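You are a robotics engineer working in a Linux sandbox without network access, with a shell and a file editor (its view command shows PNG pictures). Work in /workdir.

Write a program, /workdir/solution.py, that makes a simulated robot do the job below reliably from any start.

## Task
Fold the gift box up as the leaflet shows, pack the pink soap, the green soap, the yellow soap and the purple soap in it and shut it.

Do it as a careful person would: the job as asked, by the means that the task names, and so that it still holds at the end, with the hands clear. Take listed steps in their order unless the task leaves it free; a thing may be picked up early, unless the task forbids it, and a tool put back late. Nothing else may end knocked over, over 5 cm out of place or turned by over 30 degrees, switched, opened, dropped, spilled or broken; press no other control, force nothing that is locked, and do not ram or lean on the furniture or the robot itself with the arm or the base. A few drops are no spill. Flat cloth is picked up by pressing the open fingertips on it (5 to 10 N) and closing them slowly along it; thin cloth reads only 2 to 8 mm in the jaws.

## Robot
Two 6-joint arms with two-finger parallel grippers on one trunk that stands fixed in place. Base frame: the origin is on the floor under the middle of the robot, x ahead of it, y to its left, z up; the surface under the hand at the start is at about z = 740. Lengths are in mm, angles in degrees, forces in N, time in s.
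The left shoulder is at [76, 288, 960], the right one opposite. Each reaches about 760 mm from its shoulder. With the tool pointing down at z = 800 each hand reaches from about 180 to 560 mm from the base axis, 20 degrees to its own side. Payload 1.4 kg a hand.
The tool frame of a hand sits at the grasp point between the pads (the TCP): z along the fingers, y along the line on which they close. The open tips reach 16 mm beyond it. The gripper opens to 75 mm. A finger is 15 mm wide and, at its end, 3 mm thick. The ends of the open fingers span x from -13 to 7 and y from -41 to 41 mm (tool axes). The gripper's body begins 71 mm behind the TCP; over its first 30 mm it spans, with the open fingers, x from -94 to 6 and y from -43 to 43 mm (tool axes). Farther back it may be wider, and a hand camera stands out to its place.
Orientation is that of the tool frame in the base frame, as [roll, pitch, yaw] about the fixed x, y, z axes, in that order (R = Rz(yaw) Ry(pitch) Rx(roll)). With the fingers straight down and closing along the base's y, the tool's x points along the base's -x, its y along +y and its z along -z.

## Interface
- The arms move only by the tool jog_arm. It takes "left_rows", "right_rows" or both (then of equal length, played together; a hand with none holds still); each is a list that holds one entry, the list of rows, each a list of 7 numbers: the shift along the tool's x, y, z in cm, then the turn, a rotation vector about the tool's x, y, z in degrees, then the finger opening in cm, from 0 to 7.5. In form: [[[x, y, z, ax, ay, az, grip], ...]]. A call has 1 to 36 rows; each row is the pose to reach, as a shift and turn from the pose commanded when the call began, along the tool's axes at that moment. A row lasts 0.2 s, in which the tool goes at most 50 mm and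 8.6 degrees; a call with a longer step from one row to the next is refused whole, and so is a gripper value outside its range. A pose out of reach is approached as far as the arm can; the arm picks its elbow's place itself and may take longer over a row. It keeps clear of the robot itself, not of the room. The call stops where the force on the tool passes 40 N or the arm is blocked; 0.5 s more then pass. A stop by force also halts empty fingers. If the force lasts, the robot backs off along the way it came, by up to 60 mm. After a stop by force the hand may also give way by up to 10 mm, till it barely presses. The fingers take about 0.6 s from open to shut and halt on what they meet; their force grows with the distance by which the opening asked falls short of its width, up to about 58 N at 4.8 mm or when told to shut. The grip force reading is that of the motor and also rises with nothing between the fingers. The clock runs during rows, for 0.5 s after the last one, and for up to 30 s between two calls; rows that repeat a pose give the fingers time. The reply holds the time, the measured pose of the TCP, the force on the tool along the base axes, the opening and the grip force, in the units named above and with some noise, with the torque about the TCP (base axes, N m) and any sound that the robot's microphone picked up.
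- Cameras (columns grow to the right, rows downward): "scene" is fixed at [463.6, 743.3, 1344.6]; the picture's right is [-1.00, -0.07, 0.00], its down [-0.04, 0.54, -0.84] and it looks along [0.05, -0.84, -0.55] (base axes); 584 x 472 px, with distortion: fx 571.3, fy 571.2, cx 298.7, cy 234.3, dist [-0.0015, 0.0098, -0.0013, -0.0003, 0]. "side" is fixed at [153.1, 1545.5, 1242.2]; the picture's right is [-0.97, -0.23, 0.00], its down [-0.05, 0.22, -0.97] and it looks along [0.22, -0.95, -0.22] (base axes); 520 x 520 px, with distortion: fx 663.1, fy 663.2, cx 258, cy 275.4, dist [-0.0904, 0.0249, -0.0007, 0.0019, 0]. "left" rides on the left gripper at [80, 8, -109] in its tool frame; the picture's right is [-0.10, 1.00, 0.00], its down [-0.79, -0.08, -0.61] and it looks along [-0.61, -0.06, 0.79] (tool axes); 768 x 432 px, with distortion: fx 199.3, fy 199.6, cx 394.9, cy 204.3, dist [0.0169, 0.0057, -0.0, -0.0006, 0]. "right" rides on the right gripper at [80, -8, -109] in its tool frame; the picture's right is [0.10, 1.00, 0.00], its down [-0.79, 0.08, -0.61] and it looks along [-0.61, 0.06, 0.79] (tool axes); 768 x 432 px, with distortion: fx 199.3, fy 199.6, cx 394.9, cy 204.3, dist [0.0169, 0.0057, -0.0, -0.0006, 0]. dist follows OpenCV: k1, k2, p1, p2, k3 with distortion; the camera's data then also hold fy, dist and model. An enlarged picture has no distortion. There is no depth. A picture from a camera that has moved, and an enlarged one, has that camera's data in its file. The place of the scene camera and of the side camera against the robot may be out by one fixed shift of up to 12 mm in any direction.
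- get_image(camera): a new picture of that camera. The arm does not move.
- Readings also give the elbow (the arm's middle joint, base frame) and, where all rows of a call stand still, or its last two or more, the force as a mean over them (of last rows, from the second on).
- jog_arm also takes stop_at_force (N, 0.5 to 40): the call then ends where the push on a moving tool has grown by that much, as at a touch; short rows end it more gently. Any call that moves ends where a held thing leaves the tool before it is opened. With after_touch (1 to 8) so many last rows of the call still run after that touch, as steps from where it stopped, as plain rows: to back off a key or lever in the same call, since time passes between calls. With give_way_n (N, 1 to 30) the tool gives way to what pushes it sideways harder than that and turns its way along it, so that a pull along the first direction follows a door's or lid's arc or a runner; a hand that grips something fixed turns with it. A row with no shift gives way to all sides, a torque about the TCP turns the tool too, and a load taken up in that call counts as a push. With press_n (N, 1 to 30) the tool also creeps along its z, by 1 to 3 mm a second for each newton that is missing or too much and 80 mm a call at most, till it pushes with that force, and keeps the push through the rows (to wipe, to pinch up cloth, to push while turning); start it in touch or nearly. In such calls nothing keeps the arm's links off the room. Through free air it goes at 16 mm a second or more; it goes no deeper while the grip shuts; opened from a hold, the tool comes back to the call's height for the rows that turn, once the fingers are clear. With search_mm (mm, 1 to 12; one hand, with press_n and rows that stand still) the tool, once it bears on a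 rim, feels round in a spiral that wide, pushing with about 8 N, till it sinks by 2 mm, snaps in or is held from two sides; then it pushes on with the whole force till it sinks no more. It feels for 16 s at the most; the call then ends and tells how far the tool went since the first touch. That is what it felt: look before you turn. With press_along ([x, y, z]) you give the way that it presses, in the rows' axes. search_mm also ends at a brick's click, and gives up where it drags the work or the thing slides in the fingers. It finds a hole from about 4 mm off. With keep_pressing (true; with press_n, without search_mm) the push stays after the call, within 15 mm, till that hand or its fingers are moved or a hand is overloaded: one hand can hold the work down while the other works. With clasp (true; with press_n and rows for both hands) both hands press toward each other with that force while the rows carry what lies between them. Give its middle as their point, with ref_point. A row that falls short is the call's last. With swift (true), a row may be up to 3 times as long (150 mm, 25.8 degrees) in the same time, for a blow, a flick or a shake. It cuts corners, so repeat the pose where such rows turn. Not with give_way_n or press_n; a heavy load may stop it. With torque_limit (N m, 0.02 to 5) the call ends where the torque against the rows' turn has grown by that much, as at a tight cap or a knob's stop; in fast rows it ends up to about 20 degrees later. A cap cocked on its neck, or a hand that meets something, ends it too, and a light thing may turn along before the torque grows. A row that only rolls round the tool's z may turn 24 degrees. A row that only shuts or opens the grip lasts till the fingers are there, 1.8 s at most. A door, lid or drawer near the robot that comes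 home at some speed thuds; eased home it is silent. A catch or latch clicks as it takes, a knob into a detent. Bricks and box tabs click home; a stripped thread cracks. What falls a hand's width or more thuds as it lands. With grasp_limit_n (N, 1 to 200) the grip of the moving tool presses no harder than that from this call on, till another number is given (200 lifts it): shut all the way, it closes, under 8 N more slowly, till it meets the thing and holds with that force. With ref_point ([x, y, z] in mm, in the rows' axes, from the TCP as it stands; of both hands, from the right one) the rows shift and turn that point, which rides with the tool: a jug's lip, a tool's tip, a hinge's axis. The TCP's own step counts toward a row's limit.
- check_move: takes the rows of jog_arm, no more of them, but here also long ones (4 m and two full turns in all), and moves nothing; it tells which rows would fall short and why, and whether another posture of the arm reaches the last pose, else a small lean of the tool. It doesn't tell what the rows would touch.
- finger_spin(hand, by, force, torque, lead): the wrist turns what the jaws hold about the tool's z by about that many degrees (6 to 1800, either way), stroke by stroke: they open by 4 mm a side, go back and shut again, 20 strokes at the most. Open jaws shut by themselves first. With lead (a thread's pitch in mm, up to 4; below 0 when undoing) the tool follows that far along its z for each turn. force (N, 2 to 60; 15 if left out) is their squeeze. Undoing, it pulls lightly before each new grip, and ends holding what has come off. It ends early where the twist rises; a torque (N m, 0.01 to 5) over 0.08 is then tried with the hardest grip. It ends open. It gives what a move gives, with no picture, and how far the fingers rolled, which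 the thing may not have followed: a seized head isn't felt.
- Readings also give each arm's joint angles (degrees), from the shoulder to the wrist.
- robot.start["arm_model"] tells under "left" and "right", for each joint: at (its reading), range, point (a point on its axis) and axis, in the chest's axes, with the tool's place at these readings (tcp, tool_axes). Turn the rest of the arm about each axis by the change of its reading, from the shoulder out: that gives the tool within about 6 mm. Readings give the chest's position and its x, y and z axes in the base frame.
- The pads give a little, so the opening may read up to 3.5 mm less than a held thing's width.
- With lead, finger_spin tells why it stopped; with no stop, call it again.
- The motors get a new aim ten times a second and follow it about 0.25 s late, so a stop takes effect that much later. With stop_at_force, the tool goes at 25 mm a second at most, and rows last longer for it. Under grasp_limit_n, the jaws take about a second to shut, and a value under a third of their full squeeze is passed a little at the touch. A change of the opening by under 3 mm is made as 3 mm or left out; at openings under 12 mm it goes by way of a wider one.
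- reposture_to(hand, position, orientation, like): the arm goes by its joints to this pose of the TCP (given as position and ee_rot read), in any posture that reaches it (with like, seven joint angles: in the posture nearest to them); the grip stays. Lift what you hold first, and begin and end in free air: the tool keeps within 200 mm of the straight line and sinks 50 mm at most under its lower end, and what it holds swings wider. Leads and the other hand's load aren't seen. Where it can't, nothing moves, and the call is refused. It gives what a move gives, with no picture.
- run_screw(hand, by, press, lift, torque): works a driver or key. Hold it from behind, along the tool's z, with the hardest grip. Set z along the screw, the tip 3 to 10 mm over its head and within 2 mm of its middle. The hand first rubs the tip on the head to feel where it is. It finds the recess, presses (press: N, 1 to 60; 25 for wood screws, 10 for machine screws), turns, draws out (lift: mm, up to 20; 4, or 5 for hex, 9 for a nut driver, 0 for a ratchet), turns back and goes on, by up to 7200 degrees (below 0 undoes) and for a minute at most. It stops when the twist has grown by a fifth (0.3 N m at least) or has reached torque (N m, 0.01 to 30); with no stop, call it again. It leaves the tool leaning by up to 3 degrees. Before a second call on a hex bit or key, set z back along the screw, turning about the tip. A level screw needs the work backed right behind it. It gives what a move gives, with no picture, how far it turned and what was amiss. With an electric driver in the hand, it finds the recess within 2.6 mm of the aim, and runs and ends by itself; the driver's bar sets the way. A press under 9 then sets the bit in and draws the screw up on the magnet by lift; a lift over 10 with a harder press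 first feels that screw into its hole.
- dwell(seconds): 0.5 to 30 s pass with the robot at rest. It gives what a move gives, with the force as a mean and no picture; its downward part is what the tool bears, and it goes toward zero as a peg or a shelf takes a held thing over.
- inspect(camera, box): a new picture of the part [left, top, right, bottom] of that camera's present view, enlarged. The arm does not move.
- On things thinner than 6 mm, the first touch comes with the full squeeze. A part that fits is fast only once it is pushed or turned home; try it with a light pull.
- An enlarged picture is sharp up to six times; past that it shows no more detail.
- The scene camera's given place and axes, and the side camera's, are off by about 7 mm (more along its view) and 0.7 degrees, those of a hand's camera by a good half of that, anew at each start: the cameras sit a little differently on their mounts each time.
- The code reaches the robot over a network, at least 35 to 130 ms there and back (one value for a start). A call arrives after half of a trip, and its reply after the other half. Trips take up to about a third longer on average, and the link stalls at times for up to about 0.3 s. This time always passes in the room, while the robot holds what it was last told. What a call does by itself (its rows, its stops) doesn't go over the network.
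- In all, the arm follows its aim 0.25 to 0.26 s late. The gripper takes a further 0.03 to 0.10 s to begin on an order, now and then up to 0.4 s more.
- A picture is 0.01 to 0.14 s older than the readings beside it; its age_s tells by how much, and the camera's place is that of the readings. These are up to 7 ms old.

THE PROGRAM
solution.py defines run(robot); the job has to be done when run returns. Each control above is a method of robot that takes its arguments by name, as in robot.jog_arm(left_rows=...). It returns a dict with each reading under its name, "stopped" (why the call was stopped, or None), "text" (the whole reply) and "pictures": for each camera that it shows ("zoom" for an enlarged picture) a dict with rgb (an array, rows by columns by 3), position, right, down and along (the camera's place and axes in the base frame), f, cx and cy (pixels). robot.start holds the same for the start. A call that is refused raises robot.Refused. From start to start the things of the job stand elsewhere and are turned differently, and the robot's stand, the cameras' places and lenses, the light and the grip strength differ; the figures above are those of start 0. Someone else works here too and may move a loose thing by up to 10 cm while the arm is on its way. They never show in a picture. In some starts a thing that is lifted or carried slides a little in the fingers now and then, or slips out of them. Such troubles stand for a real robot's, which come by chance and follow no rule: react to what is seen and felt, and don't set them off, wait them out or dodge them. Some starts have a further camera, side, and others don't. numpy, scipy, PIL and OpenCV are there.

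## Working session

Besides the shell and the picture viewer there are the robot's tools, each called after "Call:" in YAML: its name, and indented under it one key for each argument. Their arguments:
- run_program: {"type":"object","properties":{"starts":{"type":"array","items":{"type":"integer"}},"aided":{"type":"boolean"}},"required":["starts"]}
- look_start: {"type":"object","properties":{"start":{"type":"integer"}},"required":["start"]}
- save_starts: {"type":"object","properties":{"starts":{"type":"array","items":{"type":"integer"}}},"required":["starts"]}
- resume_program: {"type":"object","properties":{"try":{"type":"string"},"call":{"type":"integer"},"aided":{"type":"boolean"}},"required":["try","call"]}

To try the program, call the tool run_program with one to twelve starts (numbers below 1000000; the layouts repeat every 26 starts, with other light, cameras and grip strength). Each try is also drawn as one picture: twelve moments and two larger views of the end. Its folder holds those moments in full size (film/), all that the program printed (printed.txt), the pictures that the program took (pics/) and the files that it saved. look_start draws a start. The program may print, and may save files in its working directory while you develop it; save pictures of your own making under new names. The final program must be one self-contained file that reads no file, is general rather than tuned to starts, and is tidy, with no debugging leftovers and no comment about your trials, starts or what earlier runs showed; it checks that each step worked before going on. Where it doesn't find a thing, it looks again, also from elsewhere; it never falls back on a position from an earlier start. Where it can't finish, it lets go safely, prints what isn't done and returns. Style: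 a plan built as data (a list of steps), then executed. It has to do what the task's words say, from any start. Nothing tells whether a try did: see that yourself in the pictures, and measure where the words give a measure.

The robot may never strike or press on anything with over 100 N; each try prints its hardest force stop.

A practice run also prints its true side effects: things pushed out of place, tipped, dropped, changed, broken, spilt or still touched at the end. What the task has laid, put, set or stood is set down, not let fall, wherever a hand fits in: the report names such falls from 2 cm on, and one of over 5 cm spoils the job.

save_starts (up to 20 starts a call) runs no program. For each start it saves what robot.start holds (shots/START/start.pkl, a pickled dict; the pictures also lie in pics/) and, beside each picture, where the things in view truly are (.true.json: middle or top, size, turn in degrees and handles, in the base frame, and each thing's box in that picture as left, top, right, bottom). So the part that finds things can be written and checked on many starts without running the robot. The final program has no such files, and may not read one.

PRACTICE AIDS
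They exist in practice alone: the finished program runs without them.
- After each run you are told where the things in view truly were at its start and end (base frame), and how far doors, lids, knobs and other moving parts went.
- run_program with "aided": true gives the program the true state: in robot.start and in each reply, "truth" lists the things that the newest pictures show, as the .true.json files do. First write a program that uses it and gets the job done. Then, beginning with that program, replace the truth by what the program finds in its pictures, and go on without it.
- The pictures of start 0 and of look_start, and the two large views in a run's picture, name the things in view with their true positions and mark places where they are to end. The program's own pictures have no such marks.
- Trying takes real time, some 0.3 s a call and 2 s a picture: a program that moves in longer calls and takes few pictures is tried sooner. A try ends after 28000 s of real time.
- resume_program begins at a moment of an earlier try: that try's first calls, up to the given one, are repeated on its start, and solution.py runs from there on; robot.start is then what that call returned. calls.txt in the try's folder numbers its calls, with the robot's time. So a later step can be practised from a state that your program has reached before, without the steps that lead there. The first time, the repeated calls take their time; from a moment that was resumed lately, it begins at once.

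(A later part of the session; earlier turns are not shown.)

```bash
cd /workdir && wc -l src/*.py
```

```text
  137 src/a_geometry.py
  317 src/b_arms.py
  148 src/c_box.py
  287 src/d_vision.py
   55 src/e_table.py
  249 src/f_work.py
  200 src/g_planner.py
  640 src/h_folding.py
   93 src/z_plan.py
 2126 total
```

```bash
cd /workdir && cat src/a_geometry.py src/b_arms.py
```

```text
"""Fold a roll-end gift box, pack four soaps in it and shut it.

The flat blank serves as a target to calibrate both arms and the cameras. From then on a
hinged model of the box is fitted to the pictures before and after every move. PLAN, near
the end of this file, lists the steps. Each step says when it counts as done and in which
ways the hands could do it; the box is slid to a better place when none is in reach.

The joints are soft, so every pose that is asked for also names the force that the hand
is to exert there, and the command is placed that much beyond it.

Lengths are in mm, angles in degrees, forces in N and torques in N m. The box frame has
its origin under the middle of the base, x to the right side and y toward the lid.
"""
import itertools
from collections import Counter
from contextlib import suppress
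from dataclasses import dataclass, field, replace

import cv2
import numpy as np
from scipy import ndimage, sparse
from scipy.optimize import least_squares
from scipy.sparse.csgraph import dijkstra
from scipy.spatial.transform import Rotation


class Setback(Exception):
    """A move did not go as planned; the step may be tried again."""


class Stuck(Exception):
    """The job cannot be carried on."""


# ---------------------------------------------------------------- geometry

TABLE = 740.0
X, Y, UP = np.eye(3)
ZERO = np.zeros(3)
DOWN = np.diag([-1.0, 1.0, -1.0])  # tool axes with the fingers down, closing along y
TIP = np.array([0.0, 0.0, 16.0])  # the end of the fingers in the tool frame


def vec(*values):
    return np.array(values, float)


def norm(v):
    return np.linalg.norm(v, axis=-1)


def cos_sin(angle):
    return np.cos(np.radians(angle)), np.sin(np.radians(angle))


def rot(vector):
    """Rotation matrix of a rotation vector."""
    return cv2.Rodrigues(np.radians(np.asarray(vector, float)))[0]


def rotation_vector(matrix):
    return Rotation.from_matrix(matrix).as_rotvec(degrees=True)


def wrapped(angle):
    return (angle + 180) % 360 - 180


def tool_axes(fingers, closing):
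    """Tool axes from the direction of the fingers and the line on which they close."""
    z = fingers / norm(fingers)
    y = closing - z * (closing @ z)
    y = y / norm(y)
    return np.stack([np.cross(y, z), y, z], axis=1)


def leaning(toward, lean, closing, tilt=0):
    """Axes of a hand that closes along one azimuth, with its top leaning toward another.

    tilt then swings it about its closing line.
    """
    c, s = cos_sin(toward)
    return rot(vec(-s, c, 0) * lean) @ rot(UP * (closing - 90)) @ DOWN @ rot(Y * tilt)


def placement(pose):
    """Origin and axes of one or many poses (x, y, yaw) on the table."""
    pose = np.asarray(pose, float)
    c, s = cos_sin(pose[..., 2])
    zero = np.zeros_like(c)
    axes = np.stack([c, -s, zero, s, c, zero, zero, zero, zero + 1], -1)
    return pose * [1, 1, 0] + UP * TABLE, axes.reshape(c.shape + (3, 3))


@dataclass(frozen=True, eq=False)
class Aim:
    """A hand with its tool point `at` on `point`, exerting a force and a torque there."""
    point: np.ndarray
    axes: np.ndarray
    gap: float = 0.0
    at: np.ndarray = field(default_factory=TIP.copy)
    force: np.ndarray = field(default_factory=ZERO.copy)
    torque: np.ndarray = field(default_factory=ZERO.copy)

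    @property
    def tcp(self):
        return self.point - self.axes @ self.at

    def but(self, **changes):
        return replace(self, **changes)

    def shifted(self, shift):
        return self.but(point=self.point + shift)

    def drawn_back(self, distance):
        return self.shifted(-distance * self.axes[:, 2])

    def unloaded(self):
        return self.but(force=ZERO, torque=ZERO)

    def placed(self, origin, axes):
        """The same aim seen from outside the frame that it was given in."""
        return Aim(origin + axes @ self.point, axes @ self.axes, self.gap, self.at,
                   axes @ self.force, axes @ self.torque)

    def flipped(self, flip=True):
        """The same fingertips with the hand turned half round."""
        signs = vec(-1, -1, 1) if flip else 1
        return self.but(axes=self.axes * signs, at=self.at * signs)

    def toward(self, other, part):
        def mix(name):
            return getattr(self, name) * (1 - part) + getattr(other, name) * part

        axes = self.axes @ rot(rotation_vector(self.axes.T @ other.axes) * part)
        gap = mix('gap') if other.gap else 0.0
        return Aim(mix('point'), axes, gap, mix('at'), mix('force'), mix('torque'))


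# ---------------------------------------------------------------- arms

LIMITS = np.array([[-148, 173], [-88, 118], [22, 175], [-88, 88], [2, 178], [-118, 118]])
UPPER_ARM, FOREARM, WRIST_LINK, ELBOW_BEND = 264.0, 252.3, 74.2, 13.76
WRIST = vec(-44.2, 0, -166.1)  # the wrist's middle in the tool frame
SERVO_GIVE = np.degrees(1 / vec(78, 78, 78, 10.5, 10.5, 10.5))  # degrees per N m, as read
HIDDEN_GIVE = vec(0.05, 0.05, 0.05, 0.7, 0.6, 0.5)  # degrees per N m that no reading shows
FRICTION = vec(0.12, 0.35, 0.3, 0.22, 0.22, 0.2)  # how far friction leaves a joint short
MAX_LEAD, MAX_TWIST = 105.0, 23.0  # a command farther from the hand reads as a blocked arm
TRUNK = 162.0  # the hands stay ahead of this x
COMFORT = 12.0  # spare degrees, or spare pairs of mm, beyond which no pose is preferred

# An arm's errors, their usual values and their spread: joint offsets, sag under its own
# weight (degrees per N m), and shift and turn of its camera and of its foot.
USUAL_ERRORS = np.array([[0] * 6, [0, 0.05, -0.03, 0.6, 0.7, 0], [0] * 6, [0, 0, 0, 0, -0.7, 0]])
ERROR_SPREAD = np.array([[1, 1, 1, 2.5, 2.5, 2.5], [0.01, 0.03, 0.05, 0.25, 0.25, 0.1],
                         [4, 4, 4, 0.25, 0.25, 0.25], [6, 3, 2, 0.3, 0.5, 0.01]])

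# Corners of a hand's body and camera in the tool frame.
HULL = np.array([(x, side * width, z) for side in (-1, 1) for x, width, z in (
    (102, 25, -90), (102, 25, -130), (-102, 75, -55), (8, 75, -50), (-44, 40, -200))], float)


def hand_balls(gap):
    """Balls (x, y, z, radius) that cover a hand, in the tool frame."""
    fingers = [(x, y + gap / 2, z, r) for x, y, z, r in (
        (0, 1, 8, 8), (-11, 3, -12, 17), (-24, 7, -38, 27), (-68, 8, -66, 24), (-14, 8, -66, 22))]
    paired = fingers + [(-72, 30, -84, 22), (-14, 30, -84, 22)]
    single = [(-44, 0, -80, 26), (-44, 0, -120, 40), (-44, 0, -166, 44), (30, 0, -115, 20), (80, 0, -109, 30)]
    return np.array([(x, side * y, z, r) for x, y, z, r in paired for side in (-1, 1)] + single)


def placed_balls(aim):
    balls = hand_balls(aim.gap)
    return np.c_[balls[:, :3] @ aim.axes.T + aim.tcp, balls[:, 3]]


def apart(first, second):
    """The distance between two sets of balls."""
    centres = norm(first[:, None, :3] - second[None, :, :3])
    return (centres - first[:, None, 3] - second[None, :, 3]).min()


class Arm:
    """One arm's kinematics, its calibration and what it was last told."""

    def __init__(self, name, start):
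        self.name = name
        self.side = 1 if name == 'right' else -1
        self.base = vec(60, -300 * self.side, 960)
        self.offset, self.sag, self.mount, self.foot = USUAL_ERRORS
        self.heading = np.zeros(6)
        self.read(start)
        eye, axes = camera_pose(start['pictures'][name])
        tcp, tool = self.reading
        self.camera = tool.T @ (eye - tcp), tool.T @ axes
        self.aim = Aim(tcp, tool, self.gap, ZERO)
        self.resume()

    def read(self, reply):
        tool = Rotation.from_euler('xyz', reply[self.name + '_ee_rot'], degrees=True)
        self.reading = vec(*reply[self.name + '_position']), tool.as_matrix()
        self.joints = self.inverse(*self.reading)
        self.gap = min(75.0, max(0.0, reply[self.name + '_finger_gap']))
        self.push = -vec(*reply[self.name + '_ft_force'])

    def resume(self):
        """Go on from where the hand is, after the robot has dropped its command."""
        self.command = self.reading
        self.aim = self.aim.unloaded()
        self.aim = self.actual().but(gap=self.gap)

    def forward(self, joints):
        """Joint points, joint axes, TCP and tool axes for one or many sets of joint angles."""
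        q = np.radians(joints)[..., None]
        yaw = self.side * q[..., 0, :]
        out, across = np.cos(yaw) * X + np.sin(yaw) * Y, np.cos(yaw) * Y - np.sin(yaw) * X

        def along(pitch):
            return np.sin(pitch) * out + np.cos(pitch) * UP

        pitch = q[..., 1, :] + q[..., 2, :] + q[..., 3, :]
        shoulder = self.base + 20 * out
        elbow = shoulder + UPPER_ARM * along(q[..., 1, :])
        fore = elbow + FOREARM * along(q[..., 1, :] + q[..., 2, :] - np.radians(ELBOW_BEND))
        wrist = fore + WRIST_LINK * along(pitch)
        unrolled = along(pitch + np.pi / 2)
        z = along(pitch) * np.sin(q[..., 4, :]) + self.side * across * np.cos(q[..., 4, :])
        roll = self.side * q[..., 5, :]
        x = unrolled * np.cos(roll) + np.cross(z, unrolled) * np.sin(roll)
        tool = np.stack([x, np.cross(z, x), z], -1)
        points = np.stack([shoulder - 20 * out, shoulder, elbow, fore, wrist, wrist], -2)
        axes = np.stack([self.side * UP + 0 * out, across, across, across,
                         self.side * unrolled, self.side * z], -2)
        return points, axes, wrist - tool @ WRIST, tool

    def inverse(self, tcp, tool):
        """Elbow-up joint angles; out of reach, the elbow's angle falls below its limit."""
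        wrist = tcp + tool @ WRIST - self.base
        yaw = np.arctan2(wrist[..., 1], wrist[..., 0])
        c, s = np.cos(yaw), np.sin(yaw)
        z = tool[..., 2]
        pitch = np.arctan2(z[..., 0] * c + z[..., 1] * s, z[..., 2]) % (2 * np.pi)
        sideways = np.arcsin(np.clip(z[..., 1] * c - z[..., 0] * s, -1, 1))
        out = norm(wrist[..., :2]) - 20 - WRIST_LINK * np.sin(pitch)
        up = wrist[..., 2] - WRIST_LINK * np.cos(pitch)
        fold = (out ** 2 + up ** 2 - UPPER_ARM ** 2 - FOREARM ** 2) / (2 * UPPER_ARM * FOREARM)
        bend = np.arccos(np.clip(fold, -1, 1))
        shoulder = np.arctan2(out, up) - np.arctan2(FOREARM * np.sin(bend),
                                                    UPPER_ARM + FOREARM * np.cos(bend))
        elbow = bend + np.radians(ELBOW_BEND) - np.maximum(fold - 1, 0)
        unrolled = np.stack([np.cos(pitch) * c, np.cos(pitch) * s, -np.sin(pitch)], -1)
        roll = np.arctan2((np.cross(unrolled, tool[..., 0]) * z).sum(-1),
                          (unrolled * tool[..., 0]).sum(-1))
        return np.degrees(np.stack([self.side * yaw, shoulder, elbow, pitch - shoulder - elbow,
                                    np.pi / 2 - self.side * sideways, self.side * roll], -1))

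    def weight(self, joints):
        """The torque of the arm's own weight at each joint."""
        points, axes, tcp, tool = self.forward(joints)
        upper, fore, wrist = np.moveaxis((points[..., 1:4, :] + points[..., 2:5, :]) / 2, -2, 0)
        torque = 0
        for last, middle, newtons in ((1, upper, 11.8), (2, fore, 9.3), (3, wrist, 4.4),
                                      (5, tcp + tool @ vec(-44, 0, -110), 8.8)):
            moment = np.cross(middle[..., None, :] - points, -UP * newtons / 1000)
            torque = torque + (moment * axes).sum(-1) * (np.arange(6) <= last)
        return torque

    def load(self, joints, aim):
        """The joint torques with which the hand exerts an aim's force and torque."""
        points, axes, _, _ = self.forward(joints)
        moment = np.cross(aim.point[..., None, :] - points, aim.force[..., None, :]) / 1000
        return ((moment + aim.torque[..., None, :]) * axes).sum(-1)

    def true_pose(self, joints, load=0):
        """Where the tool truly is when the joints read so."""
        tcp, tool = self.forward(joints + self.offset + self.sag * self.weight(joints)
                                 - HIDDEN_GIVE * load)[2:]
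        tilt = rot(self.foot[3:])
        return self.base + self.foot[:3] + tilt @ (tcp - self.base), tilt @ tool

    def joints_behind(self, picture):
        """What the joints read when the hand's camera took a picture."""
        eye, axes = camera_pose(picture)
        tool = axes @ self.camera[1].T
        return self.inverse(eye - tool @ self.camera[0], tool)

    def true_camera(self, joints):
        tcp, tool = self.true_pose(joints, self.load(joints, self.aim))
        eye, axes = self.camera
        return tcp + tool @ (eye + self.mount[:3]), tool @ rot(self.mount[3:]) @ axes

    def actual(self, at=None):
        """The present aim, moved to where the hand has truly got to."""
        tcp, tool = self.true_pose(self.joints, self.load(self.joints, self.aim))
        at = self.aim.at if at is None else at
        return self.aim.but(point=tcp + tool @ at, axes=tool, at=at)

    def spare(self, aim):
        """How well one or many aims suit the arm: the least of its margins, at most COMFORT."""
        joints = self.inverse(aim.tcp - self.foot[:3], aim.axes)
        states = [joints]
        if aim.force.any():
            states.append(joints + self.load(joints, aim) * (SERVO_GIVE + HIDDEN_GIVE))
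        states = np.array(states) - self.offset
        tcp, tool = self.forward(states)[2:]
        rearmost = tcp[..., 0] + (tool[..., 0, :] @ HULL.T).min(-1)
        margins = [np.minimum(states - LIMITS[:, 0], LIMITS[:, 1] - states).min(-1),
                   (rearmost - TRUNK) / 2, (MAX_LEAD + 8 - norm(tcp - tcp[0])) / 2]
        return np.minimum(np.min(margins, axis=(0, 1)), COMFORT)

    def balls(self, aim):
        """Balls that cover the whole arm at an aim."""
        points, axes, _, _ = self.forward(self.inverse(aim.tcp, aim.axes))
        links = [(*(points[link] + (points[link + 1] - points[link]) * k / count), radius)
                 for link, radius, count in ((1, 48, 6), (2, 48, 6), (3, 48, 2))
                 for k in range(count)]
        motor = (*(points[4] - 60 * self.side * axes[4]), 44)
        return np.vstack([links, motor, placed_balls(aim)])

    def joints_at(self, aim):
        """What the joints read at an aim, and the torques they bear there."""
        tilt = rot(self.foot[3:]).T
        aim = aim.placed(self.base - tilt @ (self.base + self.foot[:3]), tilt)
        joints = self.inverse(aim.tcp, aim.axes)
        load = self.load(joints, aim)
        return joints - self.offset - self.sag * self.weight(joints) + HIDDEN_GIVE * load, load

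    def aim_at(self, joints, gap=75.0):
        return Aim(*self.forward(joints)[2:], gap, ZERO)

    def arc(self, goal, height):
        """A way to a goal: up to a height over the table, across by the joints and down."""
        def lifted(aim):
            for rise in np.arange(TABLE + height - aim.point[2], 0, -10):
                if self.spare(aim.shifted(UP * rise)) > 2:
                    return aim.shifted(UP * rise)
            return aim

        ends = [lifted(aim) for aim in (self.aim.unloaded(), goal)]
        first, last = (self.inverse(aim.tcp, aim.axes) for aim in ends)
        across = []
        for joints in np.linspace(first, last, 3 + int(abs(last - first).max() / 12))[1:-1]:
            while self.forward(joints)[2][2] < TABLE + height + TIP[2]:
                joints[1] -= 1
            aim = self.aim_at(joints, goal.gap)
            rearmost = aim.tcp[0] + (HULL @ aim.axes[0]).min()
            across.append(aim.shifted(X * max(0, TRUNK + 20 - rearmost)))
        return [ends[0], *across, ends[1], goal]

    def commands(self, way, step, turn):
        """Poses to command, one a row, that take the hand through the aims of a way."""
        poses = []
        before, _ = self.joints_at(self.aim.unloaded())
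        for goal in way:
            start = self.aim
            count = max(1, norm(goal.point - start.tcp - start.axes @ goal.at) / step,
                        norm(rotation_vector(start.axes.T @ goal.axes)) / turn,
                        norm(goal.force - start.force) / 7,
                        abs(goal.gap - start.gap) / step / 1.2 if goal.gap else 0)
            for part in np.linspace(0, 1, int(np.ceil(count)) + 1)[1:]:
                aim = start.toward(goal, part)
                free, _ = self.joints_at(aim.unloaded())
                beyond = np.maximum(LIMITS[:, 0] - free, free - LIMITS[:, 1]).max()
                if beyond > (8 if aim.force.any() else 30):
                    raise Setback(f'a pose is out of reach of the {self.name} arm')
                self.heading = np.where(abs(free - before) > 0.03, np.sign(free - before),
                                        self.heading)
                before = free
                lead = self.load(free + self.offset, aim) * (SERVO_GIVE + HIDDEN_GIVE)
                (here, there), (tool, turned) = self.forward(np.stack([free, free + lead]))[2:]
                lead /= max(1, norm(there - here) / MAX_LEAD,
                            norm(rotation_vector(tool.T @ turned)) / MAX_TWIST)
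                told = free + lead + FRICTION * self.heading
                told = np.clip(told, LIMITS[:, 0] - 1, LIMITS[:, 1] + 1)
                poses.append((*self.forward(told)[2:], aim.gap))
            self.aim = goal
        return self.within_row_limits(poses)

    def within_row_limits(self, poses):
        rows = []
        tcp, tool = self.command
        for next_tcp, next_tool, gap in poses:
            turn = rotation_vector(tool.T @ next_tool)
            count = int(max(norm(next_tcp - tcp) / 47, norm(turn) / 8.2)) + 1
            rows += [(tcp + (next_tcp - tcp) * k / count, tool @ rot(turn * k / count), gap)
                     for k in range(1, count + 1)]
            tcp, tool = next_tcp, next_tool
        return rows


class Body:
    """The robot's two arms, moved by aims in the base frame."""

    def __init__(self, robot):
        self.robot = robot
        self.arms = [Arm(name, robot.start) for name in ('left', 'right')]
        self.clicks = 0

    def other(self, arm):
        return self.arms[arm is self.arms[0]]

    def take_in(self, reply):
        for arm in self.arms:
            arm.read(reply)
        heard = reply['text'].partition('heard:')[2].partition('\n')[0]
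        self.clicks += heard.count('click')
        dev.reply(self, reply)  #D

    def wait(self, seconds):
        self.take_in(self.robot.dwell(seconds=seconds))

    def move(self, ways, step=12, turn=5, **options):
        """Take the hands through their ways together, by so many mm and degrees a row."""
        aims = {arm: arm.aim for arm in ways}
        try:
            rows = {arm: arm.commands(way, step, turn) for arm, way in ways.items()}
        except Setback:
            for arm in ways:
                arm.aim = aims[arm]
            raise
        length = max(map(len, rows.values()))
        for first in range(0, length, 36):
            for arm, poses in rows.items():
                part = (poses + poses[-1:] * (length - len(poses)))[first:first + 36]
                tcp, tool = arm.command
                options[arm.name + '_rows'] = [[
                    [*(tool.T @ (p - tcp) / 10).tolist(), *rotation_vector(tool.T @ r).tolist(),
                     float(np.clip(gap, 0, 75)) / 10] for p, r, gap in part]]
                arm.command = part[-1][:2]
            reply = self.robot.jog_arm(**options)
            self.take_in(reply)
            if reply['stopped'] or 'out of reach' in reply['text']:
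                for arm in ways:
                    arm.resume()
                raise Setback(f"the arm stopped ({reply['stopped'] or 'out of reach'})")

    def settle(self, arm):
        """In free air, make up for what friction has left over."""
        for _ in range(3):
            if norm(arm.actual().point - arm.aim.point) < 1.8:
                break
            arm.command = arm.forward(arm.joints + FRICTION * arm.heading)[2:]
            short = arm.joints_at(arm.aim)[0] - arm.joints
            arm.heading = np.where(abs(short) > 0.15, np.sign(short), arm.heading)
            self.move({arm: [arm.aim] * 2})
        dev.log('    settled', arm.name, _, arm.actual().point - arm.aim.point)  #D

    def let_go(self, arm, gap):
        """Ease off where the hand has got to, open it so wide and draw it back."""
        for opening in (arm.aim.gap, gap):
            arm.aim = arm.aim.but(point=arm.actual(TIP).point, at=TIP, axes=arm.actual().axes)
            options = {'grasp_limit_n': 200} if opening == gap else {}
            self.move({arm: [arm.aim.unloaded().but(gap=opening)]}, **options)
        self.move({arm: [arm.aim.drawn_back(50)]}, step=25)
```

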